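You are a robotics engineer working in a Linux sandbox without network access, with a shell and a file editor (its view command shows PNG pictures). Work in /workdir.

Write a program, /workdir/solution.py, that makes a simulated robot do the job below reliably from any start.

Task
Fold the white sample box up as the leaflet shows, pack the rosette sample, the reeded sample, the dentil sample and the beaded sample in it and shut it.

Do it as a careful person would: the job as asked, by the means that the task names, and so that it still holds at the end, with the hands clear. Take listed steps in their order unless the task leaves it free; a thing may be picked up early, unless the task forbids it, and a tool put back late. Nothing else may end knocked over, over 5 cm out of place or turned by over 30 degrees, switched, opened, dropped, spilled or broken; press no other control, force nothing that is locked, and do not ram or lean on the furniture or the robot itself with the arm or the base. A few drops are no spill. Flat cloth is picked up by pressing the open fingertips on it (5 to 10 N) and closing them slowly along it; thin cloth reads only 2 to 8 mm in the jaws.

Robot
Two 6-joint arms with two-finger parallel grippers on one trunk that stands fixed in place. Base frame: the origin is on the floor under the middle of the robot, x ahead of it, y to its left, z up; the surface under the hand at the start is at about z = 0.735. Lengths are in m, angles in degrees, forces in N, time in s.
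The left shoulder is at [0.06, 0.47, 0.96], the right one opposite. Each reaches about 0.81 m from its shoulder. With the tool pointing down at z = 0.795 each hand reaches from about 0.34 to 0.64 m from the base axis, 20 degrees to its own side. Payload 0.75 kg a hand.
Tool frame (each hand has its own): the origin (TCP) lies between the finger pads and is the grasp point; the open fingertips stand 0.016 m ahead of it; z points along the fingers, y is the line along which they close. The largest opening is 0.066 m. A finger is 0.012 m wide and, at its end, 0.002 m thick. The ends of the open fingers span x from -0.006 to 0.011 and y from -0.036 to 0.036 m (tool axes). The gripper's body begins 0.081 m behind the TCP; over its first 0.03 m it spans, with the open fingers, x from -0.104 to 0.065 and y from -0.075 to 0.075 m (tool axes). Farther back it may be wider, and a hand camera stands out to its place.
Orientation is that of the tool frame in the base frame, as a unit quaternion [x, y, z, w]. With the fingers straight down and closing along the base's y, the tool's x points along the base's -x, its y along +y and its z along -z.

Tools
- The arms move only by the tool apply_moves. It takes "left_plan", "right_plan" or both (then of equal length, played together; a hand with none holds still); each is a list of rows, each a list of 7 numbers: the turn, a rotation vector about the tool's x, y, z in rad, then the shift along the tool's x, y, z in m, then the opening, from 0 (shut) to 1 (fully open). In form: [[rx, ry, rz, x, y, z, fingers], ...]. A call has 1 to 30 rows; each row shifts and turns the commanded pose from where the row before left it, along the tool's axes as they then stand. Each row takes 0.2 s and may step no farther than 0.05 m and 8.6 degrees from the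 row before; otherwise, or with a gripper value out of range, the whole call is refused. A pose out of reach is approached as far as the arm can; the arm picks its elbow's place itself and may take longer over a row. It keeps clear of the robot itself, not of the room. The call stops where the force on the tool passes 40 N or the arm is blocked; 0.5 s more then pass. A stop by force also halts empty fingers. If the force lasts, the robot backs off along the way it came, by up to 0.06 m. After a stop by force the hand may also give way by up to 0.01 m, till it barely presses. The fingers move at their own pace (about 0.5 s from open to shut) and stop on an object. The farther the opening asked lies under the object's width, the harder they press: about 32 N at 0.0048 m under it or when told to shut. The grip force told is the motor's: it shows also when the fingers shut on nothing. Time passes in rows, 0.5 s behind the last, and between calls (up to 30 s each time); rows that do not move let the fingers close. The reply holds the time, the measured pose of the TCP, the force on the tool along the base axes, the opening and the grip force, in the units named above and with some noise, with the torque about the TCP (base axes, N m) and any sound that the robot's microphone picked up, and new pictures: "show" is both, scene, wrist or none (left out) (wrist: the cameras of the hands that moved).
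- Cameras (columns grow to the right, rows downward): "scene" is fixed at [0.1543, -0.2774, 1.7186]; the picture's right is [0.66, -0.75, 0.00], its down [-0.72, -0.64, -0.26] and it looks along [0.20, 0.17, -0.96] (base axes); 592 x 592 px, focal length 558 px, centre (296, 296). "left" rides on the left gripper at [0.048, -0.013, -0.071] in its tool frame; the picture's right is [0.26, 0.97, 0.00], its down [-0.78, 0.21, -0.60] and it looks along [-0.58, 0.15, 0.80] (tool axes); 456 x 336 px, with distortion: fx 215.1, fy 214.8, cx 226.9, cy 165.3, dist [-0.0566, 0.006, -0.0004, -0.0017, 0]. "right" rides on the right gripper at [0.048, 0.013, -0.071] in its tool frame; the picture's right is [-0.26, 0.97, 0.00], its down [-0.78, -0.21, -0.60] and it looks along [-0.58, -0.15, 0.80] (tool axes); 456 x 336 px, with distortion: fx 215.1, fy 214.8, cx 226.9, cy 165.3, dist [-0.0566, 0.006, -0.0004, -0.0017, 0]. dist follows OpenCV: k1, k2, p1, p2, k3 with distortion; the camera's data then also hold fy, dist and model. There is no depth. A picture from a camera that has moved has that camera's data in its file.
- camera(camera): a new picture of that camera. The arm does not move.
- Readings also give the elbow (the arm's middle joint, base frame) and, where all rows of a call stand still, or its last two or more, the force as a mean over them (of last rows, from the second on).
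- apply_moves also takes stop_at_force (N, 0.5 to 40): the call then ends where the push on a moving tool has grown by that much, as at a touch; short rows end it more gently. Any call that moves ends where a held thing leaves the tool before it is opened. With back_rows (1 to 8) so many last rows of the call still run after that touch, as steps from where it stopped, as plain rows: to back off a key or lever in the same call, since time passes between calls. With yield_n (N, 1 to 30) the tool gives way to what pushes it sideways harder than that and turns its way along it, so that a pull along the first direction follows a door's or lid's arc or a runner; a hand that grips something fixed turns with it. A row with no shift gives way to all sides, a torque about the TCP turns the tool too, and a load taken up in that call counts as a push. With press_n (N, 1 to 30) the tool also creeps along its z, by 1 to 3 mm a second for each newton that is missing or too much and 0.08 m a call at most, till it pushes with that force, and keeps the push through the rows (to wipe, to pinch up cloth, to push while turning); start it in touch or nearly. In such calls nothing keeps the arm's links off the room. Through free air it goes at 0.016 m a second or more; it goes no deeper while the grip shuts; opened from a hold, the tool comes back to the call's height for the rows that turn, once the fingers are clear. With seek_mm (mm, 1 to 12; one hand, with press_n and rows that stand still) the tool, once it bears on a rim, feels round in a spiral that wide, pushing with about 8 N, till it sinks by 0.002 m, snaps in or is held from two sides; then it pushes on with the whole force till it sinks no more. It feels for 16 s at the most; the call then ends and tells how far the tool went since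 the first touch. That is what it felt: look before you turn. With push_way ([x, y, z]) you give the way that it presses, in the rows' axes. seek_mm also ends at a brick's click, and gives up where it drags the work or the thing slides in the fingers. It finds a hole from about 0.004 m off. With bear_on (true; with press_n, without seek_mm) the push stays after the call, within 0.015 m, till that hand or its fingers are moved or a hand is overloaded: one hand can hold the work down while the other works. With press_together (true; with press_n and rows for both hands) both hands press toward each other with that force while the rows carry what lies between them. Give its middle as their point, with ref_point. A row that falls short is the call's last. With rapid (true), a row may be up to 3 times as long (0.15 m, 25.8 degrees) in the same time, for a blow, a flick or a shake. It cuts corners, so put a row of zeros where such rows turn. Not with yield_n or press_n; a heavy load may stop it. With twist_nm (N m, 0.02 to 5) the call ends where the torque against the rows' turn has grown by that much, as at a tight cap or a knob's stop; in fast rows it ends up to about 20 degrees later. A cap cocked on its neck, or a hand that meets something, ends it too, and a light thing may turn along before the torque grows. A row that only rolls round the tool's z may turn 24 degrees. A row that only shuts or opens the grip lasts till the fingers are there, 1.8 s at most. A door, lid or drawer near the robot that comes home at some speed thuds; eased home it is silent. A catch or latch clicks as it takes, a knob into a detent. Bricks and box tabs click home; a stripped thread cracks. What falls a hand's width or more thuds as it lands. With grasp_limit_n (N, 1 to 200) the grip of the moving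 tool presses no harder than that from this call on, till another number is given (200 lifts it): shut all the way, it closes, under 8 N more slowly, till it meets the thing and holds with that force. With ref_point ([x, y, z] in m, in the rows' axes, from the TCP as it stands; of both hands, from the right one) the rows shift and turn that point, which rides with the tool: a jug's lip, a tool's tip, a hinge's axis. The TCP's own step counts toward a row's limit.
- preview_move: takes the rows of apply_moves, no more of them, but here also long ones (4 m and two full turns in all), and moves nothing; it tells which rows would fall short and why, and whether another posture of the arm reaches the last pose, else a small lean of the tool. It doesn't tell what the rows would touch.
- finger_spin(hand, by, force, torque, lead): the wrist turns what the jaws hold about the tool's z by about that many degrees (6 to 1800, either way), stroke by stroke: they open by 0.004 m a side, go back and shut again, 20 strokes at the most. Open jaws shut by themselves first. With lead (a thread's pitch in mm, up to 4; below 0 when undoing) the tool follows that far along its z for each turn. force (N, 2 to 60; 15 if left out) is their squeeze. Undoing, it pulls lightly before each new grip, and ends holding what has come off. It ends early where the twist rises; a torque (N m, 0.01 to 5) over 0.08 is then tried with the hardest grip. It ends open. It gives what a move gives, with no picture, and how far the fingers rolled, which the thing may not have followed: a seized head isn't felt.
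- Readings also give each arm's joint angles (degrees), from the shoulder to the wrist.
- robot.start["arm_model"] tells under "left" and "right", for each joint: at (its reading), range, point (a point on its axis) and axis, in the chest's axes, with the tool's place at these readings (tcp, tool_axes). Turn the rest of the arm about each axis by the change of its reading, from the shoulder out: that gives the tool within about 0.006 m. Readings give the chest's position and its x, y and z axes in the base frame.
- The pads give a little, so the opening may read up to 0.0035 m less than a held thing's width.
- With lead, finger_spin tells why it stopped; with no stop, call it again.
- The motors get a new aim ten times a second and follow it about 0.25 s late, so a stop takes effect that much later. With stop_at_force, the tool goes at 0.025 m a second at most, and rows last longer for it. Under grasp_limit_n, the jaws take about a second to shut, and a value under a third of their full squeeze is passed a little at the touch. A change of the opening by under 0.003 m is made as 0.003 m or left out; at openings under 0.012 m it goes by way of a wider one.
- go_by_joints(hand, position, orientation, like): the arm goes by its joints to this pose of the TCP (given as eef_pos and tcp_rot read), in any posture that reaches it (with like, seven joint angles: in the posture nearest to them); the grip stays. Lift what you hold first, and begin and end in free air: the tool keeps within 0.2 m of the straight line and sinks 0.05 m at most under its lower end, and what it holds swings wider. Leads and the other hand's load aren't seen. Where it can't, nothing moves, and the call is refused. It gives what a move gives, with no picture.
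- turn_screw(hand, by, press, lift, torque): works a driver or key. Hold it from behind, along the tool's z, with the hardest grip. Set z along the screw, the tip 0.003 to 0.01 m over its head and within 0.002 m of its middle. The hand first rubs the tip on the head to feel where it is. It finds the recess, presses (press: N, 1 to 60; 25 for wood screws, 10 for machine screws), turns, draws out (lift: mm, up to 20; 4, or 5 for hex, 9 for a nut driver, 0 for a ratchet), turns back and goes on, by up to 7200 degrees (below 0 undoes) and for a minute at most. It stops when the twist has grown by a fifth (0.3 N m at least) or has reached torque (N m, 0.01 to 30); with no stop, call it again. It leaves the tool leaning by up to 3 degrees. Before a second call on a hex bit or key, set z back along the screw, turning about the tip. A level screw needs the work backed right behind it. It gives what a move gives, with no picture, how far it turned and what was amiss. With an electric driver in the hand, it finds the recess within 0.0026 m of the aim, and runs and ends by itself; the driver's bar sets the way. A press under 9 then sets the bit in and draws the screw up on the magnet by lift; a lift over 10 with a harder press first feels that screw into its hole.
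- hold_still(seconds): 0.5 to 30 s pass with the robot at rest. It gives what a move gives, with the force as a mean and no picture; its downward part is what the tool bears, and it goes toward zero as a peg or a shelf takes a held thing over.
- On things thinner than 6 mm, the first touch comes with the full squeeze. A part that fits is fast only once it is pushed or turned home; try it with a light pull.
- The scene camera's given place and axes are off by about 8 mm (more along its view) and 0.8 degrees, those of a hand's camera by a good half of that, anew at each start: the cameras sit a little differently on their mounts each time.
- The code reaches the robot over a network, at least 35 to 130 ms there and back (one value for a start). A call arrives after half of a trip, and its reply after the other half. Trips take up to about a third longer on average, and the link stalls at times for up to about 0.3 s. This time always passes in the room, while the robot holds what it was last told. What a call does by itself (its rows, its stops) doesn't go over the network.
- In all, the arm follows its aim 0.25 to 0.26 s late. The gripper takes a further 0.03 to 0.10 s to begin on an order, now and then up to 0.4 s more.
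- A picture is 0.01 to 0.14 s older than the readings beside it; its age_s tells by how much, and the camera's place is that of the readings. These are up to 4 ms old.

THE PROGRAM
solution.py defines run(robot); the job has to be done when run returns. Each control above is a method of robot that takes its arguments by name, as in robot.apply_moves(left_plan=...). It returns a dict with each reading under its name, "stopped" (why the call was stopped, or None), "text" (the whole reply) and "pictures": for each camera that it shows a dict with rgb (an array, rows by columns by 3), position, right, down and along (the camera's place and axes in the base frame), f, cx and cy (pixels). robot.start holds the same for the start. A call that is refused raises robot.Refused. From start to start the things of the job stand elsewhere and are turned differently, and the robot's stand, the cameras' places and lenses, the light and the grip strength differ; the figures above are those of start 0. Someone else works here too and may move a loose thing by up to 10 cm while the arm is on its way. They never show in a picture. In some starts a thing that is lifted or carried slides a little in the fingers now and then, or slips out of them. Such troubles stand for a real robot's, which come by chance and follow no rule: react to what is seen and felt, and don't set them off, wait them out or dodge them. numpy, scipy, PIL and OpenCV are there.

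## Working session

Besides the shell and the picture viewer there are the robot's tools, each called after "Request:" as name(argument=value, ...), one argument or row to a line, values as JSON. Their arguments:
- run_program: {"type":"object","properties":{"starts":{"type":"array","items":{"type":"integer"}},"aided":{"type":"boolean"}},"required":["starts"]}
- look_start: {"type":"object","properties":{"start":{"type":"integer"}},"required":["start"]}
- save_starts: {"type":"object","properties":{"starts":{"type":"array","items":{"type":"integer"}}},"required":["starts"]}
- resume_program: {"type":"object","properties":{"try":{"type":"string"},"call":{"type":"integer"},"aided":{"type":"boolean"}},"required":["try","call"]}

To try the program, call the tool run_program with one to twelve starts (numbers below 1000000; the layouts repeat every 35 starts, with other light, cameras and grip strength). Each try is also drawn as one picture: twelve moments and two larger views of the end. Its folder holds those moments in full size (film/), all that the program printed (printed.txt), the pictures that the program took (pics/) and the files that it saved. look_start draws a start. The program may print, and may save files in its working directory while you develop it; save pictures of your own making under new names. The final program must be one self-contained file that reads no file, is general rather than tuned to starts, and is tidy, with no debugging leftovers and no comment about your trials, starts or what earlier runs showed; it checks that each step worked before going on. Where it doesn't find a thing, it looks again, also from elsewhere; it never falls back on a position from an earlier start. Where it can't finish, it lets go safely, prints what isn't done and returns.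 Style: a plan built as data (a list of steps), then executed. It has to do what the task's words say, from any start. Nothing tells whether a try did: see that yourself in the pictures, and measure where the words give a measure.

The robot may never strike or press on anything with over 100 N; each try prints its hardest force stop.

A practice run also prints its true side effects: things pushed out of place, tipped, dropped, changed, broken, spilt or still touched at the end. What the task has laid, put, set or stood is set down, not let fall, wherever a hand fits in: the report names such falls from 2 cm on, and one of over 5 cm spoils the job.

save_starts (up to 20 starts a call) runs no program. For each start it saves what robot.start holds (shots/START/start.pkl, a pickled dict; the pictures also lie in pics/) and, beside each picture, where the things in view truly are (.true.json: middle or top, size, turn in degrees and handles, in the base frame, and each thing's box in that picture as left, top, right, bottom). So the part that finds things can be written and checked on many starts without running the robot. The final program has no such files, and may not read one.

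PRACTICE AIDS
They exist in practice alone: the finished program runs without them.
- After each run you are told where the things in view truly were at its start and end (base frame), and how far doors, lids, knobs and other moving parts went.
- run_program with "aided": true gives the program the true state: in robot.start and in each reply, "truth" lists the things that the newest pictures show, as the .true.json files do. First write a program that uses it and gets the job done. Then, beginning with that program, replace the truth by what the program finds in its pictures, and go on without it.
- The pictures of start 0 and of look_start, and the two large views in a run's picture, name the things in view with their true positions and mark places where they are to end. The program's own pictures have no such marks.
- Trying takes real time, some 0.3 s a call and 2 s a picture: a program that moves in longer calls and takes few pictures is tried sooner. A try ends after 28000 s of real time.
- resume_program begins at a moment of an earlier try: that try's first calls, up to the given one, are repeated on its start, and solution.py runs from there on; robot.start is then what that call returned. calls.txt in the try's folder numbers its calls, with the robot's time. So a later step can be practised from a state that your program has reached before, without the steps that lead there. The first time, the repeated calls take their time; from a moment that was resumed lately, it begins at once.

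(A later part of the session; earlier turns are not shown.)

```bash
cd /workdir; awk '/^== 16/,/^== 21/' runs/040_start6/log.txt | cut -c1-190; ls runs/040_start6 runs/040_start6/film
```

```text
== 16 get at the lid's edge call 486 t1043 real410
487 stage>park>travel:330 R e[ 2.1 -0.5  2.4] F[12  7  1] op65.9/0 | 
488 view_of>picture>travel:330 L e[-0.3 -0.9  4.6] F[-11  17  -5] op65.9/0 | 
489 look>view_of>picture:914 | 
  SEE 490 n397 a0.99 0.356,-0.009,-0.2  err[ 0.9 -0.7 -0.2]
491 park>park>travel:330 L e[ 0.1 -0.1 -0.7] F[12 -8  1] op65.9/0 | 
492 carry>grip>travel:330 R e[3.3 0.4 6.6] F[1 3 6] op30.0/0 | 
493 stage>carry>grip:1078 R e[3.  0.4 5.7] F[2 4 4] op30.0/0 | 
494 carry>grip>settle:311 R e[ 1.  -3.8 -5.2] F[ -7 -14   3] op30.0/0 | 
495 carry>grip>settle:311 R e[-1.4 -3.3 -4.7] F[-1 -2 -8] op30.0/0 | 
496 carry>grip>settle:311 R e[-0.5  0.9 -0.5] F[-1 -3 -8] op30.0/0 | 
497 stage>carry>grip:1080 R e[0.3 2.  1.6] F[3 8 0] op2.4/9 | @=0.361,-0.010,-1
498 start_fold>stage>carry:1069 R e[1.8 5.2 1.1] F[ 6 14  0] op2.4/9 | @=0.356,-0.059,-1
499 stage>carry>settle:311 R e[1.6 0.6 1.2] F[ 5 12  0] op2.5/9 | @=0.356,-0.063,0
500 stage>carry>settle:311 R e[ 0.8 -1.9  1.2] F[ 7 15  0] op2.4/9 | @=0.355,-0.065,0
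501 stage>carry>settle:311 R e[ 0.1 -2.5  1.2] F[ -4 -13   5] op2.4/8 | @=0.354,-0.066,0
502 stage>carry>settle:311 R e[ 0.3 -1.7  1.3] F[-4 -8  9] op2.4/9 | @=0.354,-0.065,0
503 stage>carry>let_go:1094 R e[ 1.8  0.7 -0.1] F[-3 -9  3] op15.9/0 | @=0.355,-0.065,0
504 stage>carry>let_go:1095 R e[0.7 0.2 2.3] F[ 0 -1 -9] op15.9/0 | 
505 park>park>travel:330 R e[0.  1.7 1.2] F[10  8 -2] op65.9/0 | 
506 view_of>picture>travel:330 L e[-1.3  1.4  1. ] F[-14  21  -6] op65.9/0 | 
507 look>view_of>picture:914 | 
  SEE 508 n366 a1.00 0.350,-0.063,-0.2  err[ 0.5 -0.5 -0.2]
509 view_of>picture>travel:330 L e[-0.  -1.6 -0.3] F[ 13 -14   2] op65.9/0 | 
510 look>view_of>picture:914 | 
512 view_of>picture>travel:330 L e[-0.4 -0.5  1.3] F[ 2 -2  3] op65.9/0 | 
513 look>view_of>picture:914 | 
  SEE 514 n718 a1.00 0.350,-0.063,-0.2 back wall=-0 lid flap=0 err[ 0.4 -0.3 -0.2 -0.  -0.1]
515 start_fold>pinch_up>travel:330 L e[ 1.1 -1.9  2.1] F[ 3 -1  6] op52.0/0 | 
516 start_flap>start_fold>pinch_up:1178 L e[ 0.3 -1.6  1.5] F[ 4 -2  6] op52.0/0 | 
517 start_fold>pinch_up>settle:311 L e[-1.3 -0.5 -1.5] F[-11   8   3] op52.0/0 | 
518 start_fold>pinch_up>settle:311 L e[ 1.1 -0.7 -0.5] F[-4  2 -5] op52.0/0 | 
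519 start_fold>pinch_up>settle:311 L e[ 2.7 -1.3 -0. ] F[10 -9 -8] op52.0/0 | 
520 start_fold>pinch_up>settle:311 L e[ 1.1 -0.5 -0.2] F[ 10  -9 -10] op52.0/0 | 
521 start_flap>start_fold>pinch_up:1180 L e[-1.1  1.4 -0.6] F[ 1 -1 14] op51.6/0 | 
522 start_flap>start_fold>pinch_up:1182 L e[-1.2 -0.1 -0.6] F[-2  0  5] op42.5/8 | @=0.355,-0.063,0
523 start_flap>start_fold>pinch_up:1184 L e[-1.3  0.2 -0.8] F[ 3 -5 14] op42.0/6 | 
524 start_flap>start_fold>pinch_up:1186 L e[-1.3  0.4 -0.7] F[ 3 -4 16] op41.4/11 | 
525 start_flap>start_fold>pinch_up:1188 L e[-1.5  1.7 -0.7] F[-2  1 18] op35.8/12 | lf=45
526 start_flap>start_fold>pinch_up:1190 L e[0.6 2.4 1.8] F[-4  5  4] op40.7/0 | lf=18 @=0.356,-0.065,0
527 start_flap>start_fold>pinch_up:1194 L e[0.5 1.4 0.4] F[ 12 -15  -5] op40.7/0 | 
528 view_of>picture>travel:330 L e[ 1.  -0.  -1.9] F[ 13 -14   2] op65.6/0 | 
529 look>view_of>picture:914 | 
531 view_of>picture>travel:330 L e[ 0.1 -0.5 -0.3] F[ 0 -2  4] op65.6/0 | 
532 look>view_of>picture:914 | 
  SEE 533 n711 a0.99 0.351,-0.063,-0.3 back wall=-0 lid flap=18 err[ 0.2 -0.5 -0.3 -0.1 -0.9]
== 17 raise the back wall call 533 t1128 real540
534 park>park>travel:330 L e[ 1.2 -0.9 -0.4] F[13 -7  1] op65.6/0 | 
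535 view_of>picture>travel:330 R e[-0.3 -0.8  5.2] F[-10 -16  -4] op65.9/0 | 
536 look>view_of>picture:914 | 
  SEE 537 n341 a1.00 0.350,-0.063,-0.4  err[-0.1 -0.5 -0.4]
538 stage>press>travel:330 R e[1.4 3.7 1.7] F[-8 -9  5] op26.9/0 | 
539 raise_back>stage>press:343 R e[1.1 3.4 3.1] F[-8 -9  6] op0.0/0 | 
540 stage>press>settle:311 R e[1.6 3.  1.6] F[-1 -1  4] op0.0/0 | 
541 stage>press>settle:311 R e[-1.1 -0.1 -0.6] F[2 3 3] op0.0/0 | 
542 raise_back>stage>press:345 R e[ 0.1  0.2 -0.1] F[-7 -8 23] op0.0/0 | @=0.357,-0.064,0
543 view_of>picture>travel:330 L e[1.9 0.9 0.4] F[-11  12  -4] op65.6/0 | 
544 look>view_of>picture:914 | 
  SEE 545 n273 a1.00 0.352,-0.062,-0.3  err[ 0.3 -0.3 -0.3]
546 raise_back>approach>travel:330 L e[-3.  -3.1  1. ] F[-10   3   7] op0.0/26 | @=0.357,-0.063,0
547 raise_back>approach:336 L e[-2.1 -3.2  1.3] F[-8  4  8] op0.0/26 | 
548 raise_back>approach>settle:311 L e[ 0.2 -0.8 -1. ] F[-1  1 -9] op0.0/26 | 
549 raise_back>approach>settle:311 L e[ 1.2 -0.3  0.4] F[  5  -3 -12] op0.0/26 | 
550 raise_back>approach>settle:311 L e[0.3 0.3 1. ] F[ 1 -1  5] op0.0/26 | 
551 raise_back:1362 L e[2.2 2.  0.8] F[-9  6  8] op0.0/26 | 
552 raise_back:1367 L e[3.3 3.7 0.4] F[  7   3 -12] op0.0/26 | lf=27
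553 raise_back:1367 L e[3.2 2.5 2.1] F[1 5 6] op0.0/26 | l=6 lf=46
554 raise_back:1367 L e[1.4 1.  1.5] F[  5   1 -10] op0.0/26 | l=13 lf=26
555 raise_back:1367 L e[3.2 1.8 2.2] F[ 0  3 -9] op0.0/25 | bw=45
556 raise_back:1367 L e[5.  1.1 2.8] F[-8 12  2] op0.0/26 | bw=84 l=12
557 raise_back:1368 | bw=86 l=10 lf=25 @=0.358,-0.063,0
558 raise_back:1369 L e[3.1 2.6 1.6] F[ 4 -2  5] op0.0/26 | bw=42 l=0 lf=22
559 raise_back:1370 L e[2.6 1.5 1.1] F[12 -3 -9] op0.0/26 | rbe=87
560 view_of>picture>travel:330 L e[2.8 0.7 1.4] F[-16  20 -11] op66.0/0 | lbe=87
561 look>view_of>picture:914 | 
563 view_of>picture>travel:330 L e[1.7 0.2 1.6] F[ 18 -10   1] op66.0/0 | 
564 look>view_of>picture:914 | 
  SEE 565 n633 a1.00 0.353,-0.062,-0.5 back wall=42 lid flap=25 err[ 0.8 -0.8 -0.5  0.3  3.6]
== 18 fold the right wing call 565 t1197 real677
566 view_of>picture>travel:330 L e[ 1.3 -1.   1.6] F[-15  21 -12] op66.0/0 | @=0.358,-0.062,-1
567 look>view_of>picture:914 | 
569 view_of>picture>travel:330 L e[ 1.4 -0.2  0.8] F[ 19 -10   3] op66.0/0 | 
570 look>view_of>picture:914 | 
  SEE 571 n637 a1.00 0.353,-0.062,-0.6 back wall=42 lid flap=25 right lid wing=-1 err[ 0.8 -1.9  0.4  0.2  3.5 -0.8]
572 roll_panel>grip>travel:330 L e[ 0.3 -0.4  2.6] F[-16   6   2] op39.3/0 | 
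573 fold_wing>roll_panel>grip:1078 L e[-0.4 -0.8  1.3] F[-15   7   4] op39.3/0 | 
574 roll_panel>grip>settle:311 L e[-0.4 -1.4 -0.1] F[-15   8   4] op39.3/0 | 
575 roll_panel>grip>settle:311 L e[ 2.3 -1.1  2. ] F[-5  2 -7] op39.3/0 | 
576 roll_panel>grip>settle:311 L e[ 1.5 -0.5  0.7] F[12 -5 -7] op39.3/0 | 
577 roll_panel>grip>settle:311 L e[0.8 0.1 0.2] F[18 -7 -6] op39.3/0 | 
578 fold_wing>roll_panel>grip:1080 L e[ 0.1  0.3 -0.1] F[19 -8 -1] op1.8/33 | 
579 fold_wing>roll_panel:1244 L e[ 3.4  2.8 -1.3] F[10 -5 -2] op3.3/33 | l=-2 lf=-22 rlw=150 @=0.358,-0.062,0
580 fold_wing>roll_panel:1246 | lf=-21 iw=100
581 fold_wing>roll_panel:1247 L e[-1.6  1.7  0. ] F[-14   7   1] op1.8/33 | lf=-3 rlw=97 @=0.358,-0.061,0
582 fold_wing>roll_panel>let_go:1094 L e[-0.7  1.9 -0.2] F[-13   7   2] op15.9/0 | rlw=90
583 fold_wing>roll_panel>let_go:1095 L e[-0.8  0.  -1.3] F[ 14 -10  -5] op15.9/0 | 
584 view_of>picture>travel:330 L e[0.5 1.4 1. ] F[-14  20 -10] op65.9/0 | 
585 look>view_of>picture:914 | 
587 view_of>picture>travel:330 L e[ 0.6 -0.2  0.1] F[18 -9  2] op65.9/0 | 
588 look>view_of>picture:914 | 
  SEE 589 n598 a1.00 0.354,-0.061,0.1 back wall=40 lid flap=-0 right lid wing=94 err[ 1.3 -2.2  0.1 -1.7  3.2  4.3]
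== 19 fold the left wing call 589 t1258 real805
590 view_of>picture>travel:330 L e[-0.6 -0.2  0.1] F[-14  21 -10] op65.9/0 | 
591 look>view_of>picture:914 | 
593 view_of>picture>travel:330 L e[-0.5 -0.2  1.3] F[ 18 -10   0] op65.9/0 | 
594 look>view_of>picture:914 | wt=79
  SEE 595 n604 a1.00 0.354,-0.061,0.0 back wall=41 lid flap=-1 left lid wing=0 err[ 1.3 -1.7 -0.  -1.5  2.3  0.1]
596 roll_panel>grip>travel:330 L e[-1.3  3.2 -0.6] F[-7  8  5] op39.9/0 | 
597 fold_wing>roll_panel>grip:1078 L e[-0.6  0.2 -1.3] F[-6  8  7] op39.9/0 | 
598 fold_wing>roll_panel>grip:1080 L e[-0.5 -0.7 -1.1] F[-8  8  7] op1.8/33 | 
599 fold_wing>roll_panel:1244 L e[-1.9 -0.6 -0.1] F[-1 -2  3] op3.1/33 | llw=150 lf=-23
600 fold_wing>roll_panel:1246 | l=0
601 fold_wing>roll_panel:1247 L e[ 0.6 -0.7 -1.1] F[10 -8 -6] op1.8/33 | llw=98 lf=-3
602 fold_wing>roll_panel>let_go:1094 L e[ 0.6 -0.9 -1.1] F[ 8 -6 -6] op16.1/0 | llw=90
603 fold_wing>roll_panel>let_go:1095 L e[-0.3 -0.8 -1.2] F[  9 -10  -6] op16.1/0 | bw=41 llw=89
604 view_of>picture>travel:330 L e[ 0.2 -0.4  0.1] F[-15  20 -10] op66.0/0 | 
605 look>view_of>picture:914 | 
607 view_of>picture>travel:330 L e[ 1.1 -1.1 -1.1] F[ 19 -10   1] op66.0/0 | 
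608 look>view_of>picture:914 | 
  SEE 609 n613 a1.00 0.354,-0.061,0.1 back wall=40 lid flap=0 left lid wing=93 err[ 1.2 -1.8  0.1 -0.6  3.5  3.5]
== 20 fold the lid's flap call 609 t1311 real911
610 view_of>picture>travel:330 L e[ 1.2 -0.1  0.4] F[-14  21 -10] op66.0/0 | 
611 look>view_of>picture:914 | 
613 view_of>picture>travel:330 L e[0.8 0.3 1.4] F[ 18 -10   2] op66.0/0 | 
614 look>view_of>picture:914 | 
  SEE 615 n611 a0.99 0.354,-0.061,0.1 back wall=40 lid flap=0 err[ 1.4 -2.   0.1 -0.6  3.3]
616 roll_panel>grip>travel:330 L e[ 2.4 -0.9  1.6] F[-8  4  1] op39.1/0 | 
617 fold_flap>roll_panel>grip:1078 L e[ 0.4 -0.6  1. ] F[-10   6   4] op39.1/0 | 
618 fold_flap>roll_panel>grip:1080 L e[ 1.9 -1.3  0.5] F[-7  3  2] op24.1/0 | 
619 fold_flap>roll_panel>grip:1082 | lf=-1
620 fold_flap>roll_panel:1244 L e[2.  1.  2.2] F[-12  19   2] op2.7/10 | l=1 lf=96
621 fold_flap>roll_panel:1246 | lf=98
622 fold_flap>roll_panel:1247 L e[ 2.2 -0.2  0.2] F[ 12 -14  -3] op2.4/9 | l=0 lf=60
623 fold_flap>roll_panel>let_go:1094 L e[2.2 0.  0.2] F[  8 -10  -5] op15.8/0 | lf=57
624 fold_flap>roll_panel>let_go:1095 L e[ 2.2  1.4 -0.7] F[ 0  1 -9] op15.8/0 | bw=34
625 view_of>picture>travel:330 L e[-1.5 -0.8  0.8] F[-15  20 -10] op66.0/0 | 
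626 look>view_of>picture:914 | 
628 view_of>picture>travel:330 L e[ 1.8 -0.1  0.8] F[ 19 -10   2] op66.0/0 | 
629 look>view_of>picture:914 | 
  SEE 630 n535 a1.00 0.354,-0.060,0.0 back wall=34 lid flap=61 err[ 1.3 -1.6 -0.  -0.2  4. ]
== 21 pack the rosette sample call 630 t1358 real1002
runs/040_start6:
__pycache__
calls.txt
film
film.png
joints.pkl
log.txt
main_used.py
pics
printed.txt
solution.py
state
views

runs/040_start6/film:
00_812s.png
01_856s.png
02_951s.png
03_1002s.png
04_1057s.png
05_1113s.png
06_1245s.png
07_1311s.png
08_1383s.png
09_1459s.png
10_1619s.png
11_1700s.png
```

```bash
cd /workdir; grep -n "^def " ops.py; awk '/^def close/,/^def zzz/' ops.py | head -120
```

```text
2:def up(z): return np.array([0,0,z])
3:def az(a): return np.array([np.cos(np.radians(a)),np.sin(np.radians(a)),0])
4:def wrap(a): return (a+180)%360-180
5:def both(b,wl,wr,**kw):
13:def facing(jaw,lean=0,toward=None,out=0):
18:def press(H,P,A,F):
21:def lift(H,z=.03):
23:def park(H): H.travel(W([.34,.27*H.sg,.93],aim(90),.066))
24:def drag(H,P,Q,A,F=6):
30:def turn(b,mid,yaw):
39:def pinch(b,H,name,E,n,Lf,tilt=38,G=14,F=10,out=0):
53:def sweep(b,H,f,hinge,n,r,a0,a1,lean,toward,op=.03,Fn=2.5,z0=.004,wait=12):
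65:def hold(b,H,u,v,to=None,F=9,lean=28):
74:def feasible(H,ws):
81:def carry(b,H,su,v,*goals,z=.028):
93:def ear(b,H,su,sv,r=.036,z=.031,top=146,wait=12):
102:def d2(a): return np.array([np.cos(np.radians(a)),np.sin(np.radians(a))])
103:def chain(a0,curl,r):
108:def roll(b,H,u=.0,r=.030,lam=45):
129:def lidpt(a,c,r,d=0):
132:def prelift(b,H,u=0,top=52,wait=6):
140:def lidsweep(b,H,f,K,r=.115,u=0,step=4,F=1.5):
150:def lidstart(b,H,f,a,c,l,r=.115):
153:def flappt(a,c,p,r=.025,d=-.0035): return lidpt(a,c,.1336)+r*d2(a+c+p)+d*d2(a+c+p+90)
154:def close(b,L,Rr,f,a0=38,r=.05):
174:def ang(b,n,d=0): return b.T[n]['now'] if n in b.T else d
175:def frame(z,y): z=z/np.linalg.norm(z); return np.c_[np.cross(y,z),y,z]
176:def raise_(b,H,u=0,wait=10):
190:def airwing(b,H,su,r=.037,v=.221,top=162,cant=8,wait=12):
202:def airflap(b,H,top=102,drop=14,wait=8,u=0):
212:def close2(b,L,Rr,r=.05,rt=.022,pt=108):
def close(b,L,Rr,f,a0=38,r=.05):
    s=facing(f.yaw+90)[1]
    def w(a,c,F=2,off=0):
        p=a+c; l=np.interp(p,[50,100,125],[62,52,45]); U=lidpt(a,c,r,-.0015-off)+.002*d2(-l)*np.clip((170-p)/80,0,1); op=0
        if p>118: l=min(l,np.degrees(np.arctan2(U[1]-.032,.0742-U[0]))); op=min((.0742-U[0])/np.cos(np.radians(l)),(p-118)*.0022)
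        return W(f(0,*U),facing(f.yaw+90,l)[0],op,-s,F=F*(f.R@np.r_[0,d2(p+90)]),n=1)
    def path(*K,step=2.5,**k):
        K=np.array(K,float); return [w(*(k0+(k1-k0)*t),**k) for k0,k1 in zip(K,K[1:]) for n in [int(abs(k1.sum()-k0.sum())/step)] for t in np.arange(1,n+1)/n]
    x=w(a0,0,0,.006); x.n=None; y=W(x.p,x.R); y.p=x.p+f.R@[0,.07,0]
    L.travel(y,grasp_limit_n=200); L.go(x,step=.012,free=True); L.settle(.002); L.rep('start')
    for K in (((a0,0),(70,4)),((70,4),(89,15)),((89,15),(89,40)),((89,40),(89,62))): L.go(*path(*K)); L.rep(str(K[1]))
    A=facing(f.yaw-90,22)[0]; T=lambda v,z,**k:W(f(0,v,z),A,**k)
    lift(Rr,.01); Rr.go(W(f(0,-.10,.066),facing(f.yaw-90,45)[0],n=3),T(-.10,.085,n=4),T(-.086,.08,n=2),free=True); Rr.settle(.0015); Rr.rep('ready')
    Rr.go(T(-.078,.075,n=2),T(-.058,.058,F=f.R@[0,2.5,-.5],n=8)); Rr.rep('tucked'); L.rep('tucked')
    for ts in np.array_split(np.linspace(0,1,13)[1:],3):
        both(b,[w(89,62+18*t,F=2+3*t) for t in ts],[T(-.058,.058-.005*t,F=f.R@[0,3,0],n=1) for t in ts]); L.rep('in'); Rr.rep('in')
    Rr.go(T(-.075,.06,n=4),T(-.12,.10,n=3)); Rr.rep('away')
    L.go(*path((89,80),(90,89),step=1,F=4)); L.rep('down'); b.wait(12); x=w(90,89,0,.004); x.p+=f.R@[0,.004,0]; x.n=2; L.go(x)
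    lift(L,.05); b.wait(20); L.rep('rest'); b.look('scene')

def ang(b,n,d=0): return b.T[n]['now'] if n in b.T else d
def frame(z,y): z=z/np.linalg.norm(z); return np.c_[np.cross(y,z),y,z]
def raise_(b,H,u=0,wait=10):
    f=Fr(b)
    def w(a,c,p,l,d,F=1.5):
        back=108-l; e=a+c+p
        U=flappt(a,c,p,.038-d,-.0035) if e>back else flappt(a,c,p,.038,-.0035)-d*d2(back)
        U[1]=max(U[1],.004)
        return W(f(u,*U),facing(f.yaw+90,l)[0],F=F*(f.R@np.r_[0,d2(a+c+90)]),n=1)
    A=facing(f.yaw+90,45)[0]; S=f(u,.302,.004)
    H.travel(W(S+up(.03),A),grasp_limit_n=30); H.go(W(S+up(.003),A),step=.008,free=True); H.settle(.0015); H.rep('start')
    H.go(W(f(u,.285,.004),A,n=4)); H.rep('under')
    K=np.array([(0,0,18,45,.006),(2,2,22,45,.014),(8,5,24,55,.024),(20,7,24,62,.026),(50,8,22,62,.024),(88,9,22,55,.022)])
    for k0,k1 in zip(K,K[1:]):
        n=int(max(5,(k1-k0)[:2].sum()/2)); H.go(*[w(*(k0+(k1-k0)*t)) for t in np.arange(1,n+1)/n]); H.rep(str(k1))
    b.wait(wait); k0,k1=K[-1],np.array([35,0,18,62,.02]); H.go(*[w(*(k0+(k1-k0)*t),F=0) for t in np.arange(1,17)/16]); H.rep('down')
def airwing(b,H,su,r=.037,v=.221,top=162,cant=8,wait=12):
    f=Fr(b); a=ang(b,'back wall',43); c=0; V=f.R@np.r_[0,d2(a+c)]; N=f.R@np.r_[0,d2(a+c+90)]; U=f.R[:,0]*su
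    h=f(su*.087,*lidpt(a,c,v-.1184))
    def w(e,j,op=0,back=0,n=1):
        D=U*d2(e)[0]+N*d2(e)[1]; Y=-U*d2(e)[1]+N*d2(e)[0]; Z=-(V*d2(cant)[0]+D*d2(cant)[1])
        return W(h+D*r-Z*back,frame(Z,Y*j),op,n=n)
    m={j:feasible(H,[w(e,j) for e in range(0,top+1,11)]) for j in(1,-1)}; j=max(m,key=m.get); b.log(m)
    H.travel(w(0,j,.04,.04,None),z=.93,grasp_limit_n=30); H.go(w(0,j,.04,n=4),free=True); H.settle(.0015)
    H.go(w(0,j)); H.rep('grip')
    for ee in np.array_split(np.linspace(0,top,27)[1:],4): H.go(*[w(e,j) for e in ee]); H.rep('%.0f'%ee[-1])
    b.wait(wait); H.go(*[w(e,j) for e in np.linspace(top,.6*top,9)[1:]]); H.rep('back')
    H.go(w(.6*top,j,.016,n=2)); H.go(w(.6*top,j,.016,.05,n=3)); H.rep('free')
def airflap(b,H,top=102,drop=14,wait=8,u=0):
    f=Fr(b); a0=ang(b,'back wall',43); p0=ang(b,'lid flap',18)
    def w(p,op=0,back=0,n=1):
        a=a0-drop*np.clip((p-p0)/(top-p0),0,1)
        return W(f(u,*flappt(a,0,p,.024+back,0)),facing(f.yaw+90,90-a-p)[0],op,n=n)
    b.log(feasible(H,[w(p) for p in np.linspace(p0,top,8)]))
    H.travel(w(p0,.04,.04,None),z=.95,grasp_limit_n=10); H.go(w(p0,.04,n=4),free=True); H.settle(.0015); H.go(w(p0)); H.rep('grip')
    for pp in np.array_split(np.linspace(p0,top,21)[1:],3): H.go(*[w(p) for p in pp]); H.rep('%.0f'%pp[-1])
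    b.wait(wait); H.go(*[w(p) for p in np.linspace(top,.6*top,9)[1:]]); H.rep('back')
    H.go(w(.6*top,.02,n=2)); H.go(w(.6*top,.02,.05,n=3)); H.rep('free')
def close2(b,L,Rr,r=.05,rt=.022,pt=108):
    f=Fr(b); s=facing(f.yaw+90)[1]; a0=ang(b,'back wall',31)-3
    def w(a,c,F=2,off=0):
        p=a+c; l=np.interp(p,[25,50,100,125],[66,62,52,45]); U=lidpt(a,c,r,-.0015-off)+.002*d2(-l)*np.clip((170-p)/80,0,1); op=0
        if p<108-l: U=lidpt(a,c,.135,-.0035-off)-(.135-r)*d2(108-l)
        if p>118: l=min(l,np.degrees(np.arctan2(U[1]-.032,.0742-U[0]))); op=min((.0742-U[0])/np.cos(np.radians(l)),(p-118)*.0022)
        return W(f(0,*U),facing(f.yaw+90,l)[0],op,-s,F=F*(f.R@np.r_[0,d2(p+90)]),n=1)
    def path(*K,step=2.5,**k):
        K=np.array(K,float); return [w(*(k0+(k1-k0)*t),**k) for k0,k1 in zip(K,K[1:]) for n in [int(abs(k1.sum()-k0.sum())/step)] for t in np.arange(1,n+1)/n]
    lidstart(b,L,f,a0,0,60); L.settle(.002); lidsweep(b,L,f,[(a0,0,60),(55,3,62)],step=2)
    x=w(55,3); x.n=6; L.go(x,grasp_limit_n=200); L.rep('slid')
    for K in (((55,3),(70,4)),((70,4),(89,15)),((89,15),(89,40)),((89,40),(89,62))): L.go(*path(*K)); L.rep(str(K[1]))
    lift(Rr,.01); A=facing(f.yaw-90,45)[0]; Rr.go(W(f(0,-.11,.066),A,n=3),W(f(0,-.12,.10),A,n=3),free=True); b.look('right'); Rr.rep('look')
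    f=Fr(b); c0=ang(b,'lid',60); p0=ang(b,'lid flap',59)
    T=lambda c,p,F=3,d=-.0035:W(f(0,*flappt(90,c,p,rt,d)),A,F=F*(f.R@np.r_[0,d2(c-90)]),n=1)
    x=T(c0,p0,0,-.012); x.n=4; Rr.go(x,free=True); Rr.settle(.0015); Rr.rep('ready')
    Rr.go(T(c0,p0,0,-.008),T(c0,p0,1))
    for pp in np.array_split(np.linspace(p0,pt,10)[1:],2): Rr.go(*[T(c0,p) for p in pp]); Rr.rep('%.0f'%pp[-1])
    L.rep('tucked')
    for ts in np.array_split(np.linspace(0,1,9)[1:],2):
        both(b,[w(89,62+15*t,F=2) for t in ts],[T(c0+(76.5-c0)*t,pt-3*t) for t in ts]); L.rep('in'); Rr.rep('in')
    x=T(76.5,pt-3,0); both(b,[w(89,77+5*t,F=3) for t in (.3,.6,1)],[x]); L.rep('in2')
    Rr.go(W(f(0,-.075,.058),A,n=3),W(f(0,-.12,.09),A,n=3)); Rr.rep('away')
    L.go(*path((89,82),(90,89),step=1,F=4)); L.rep('down'); b.wait(12); x=w(90,89,0,.004); x.p+=f.R@[0,.004,0]; x.n=2; L.go(x)
    lift(L,.05); b.wait(20); L.rep('rest'); b.look('scene')
```

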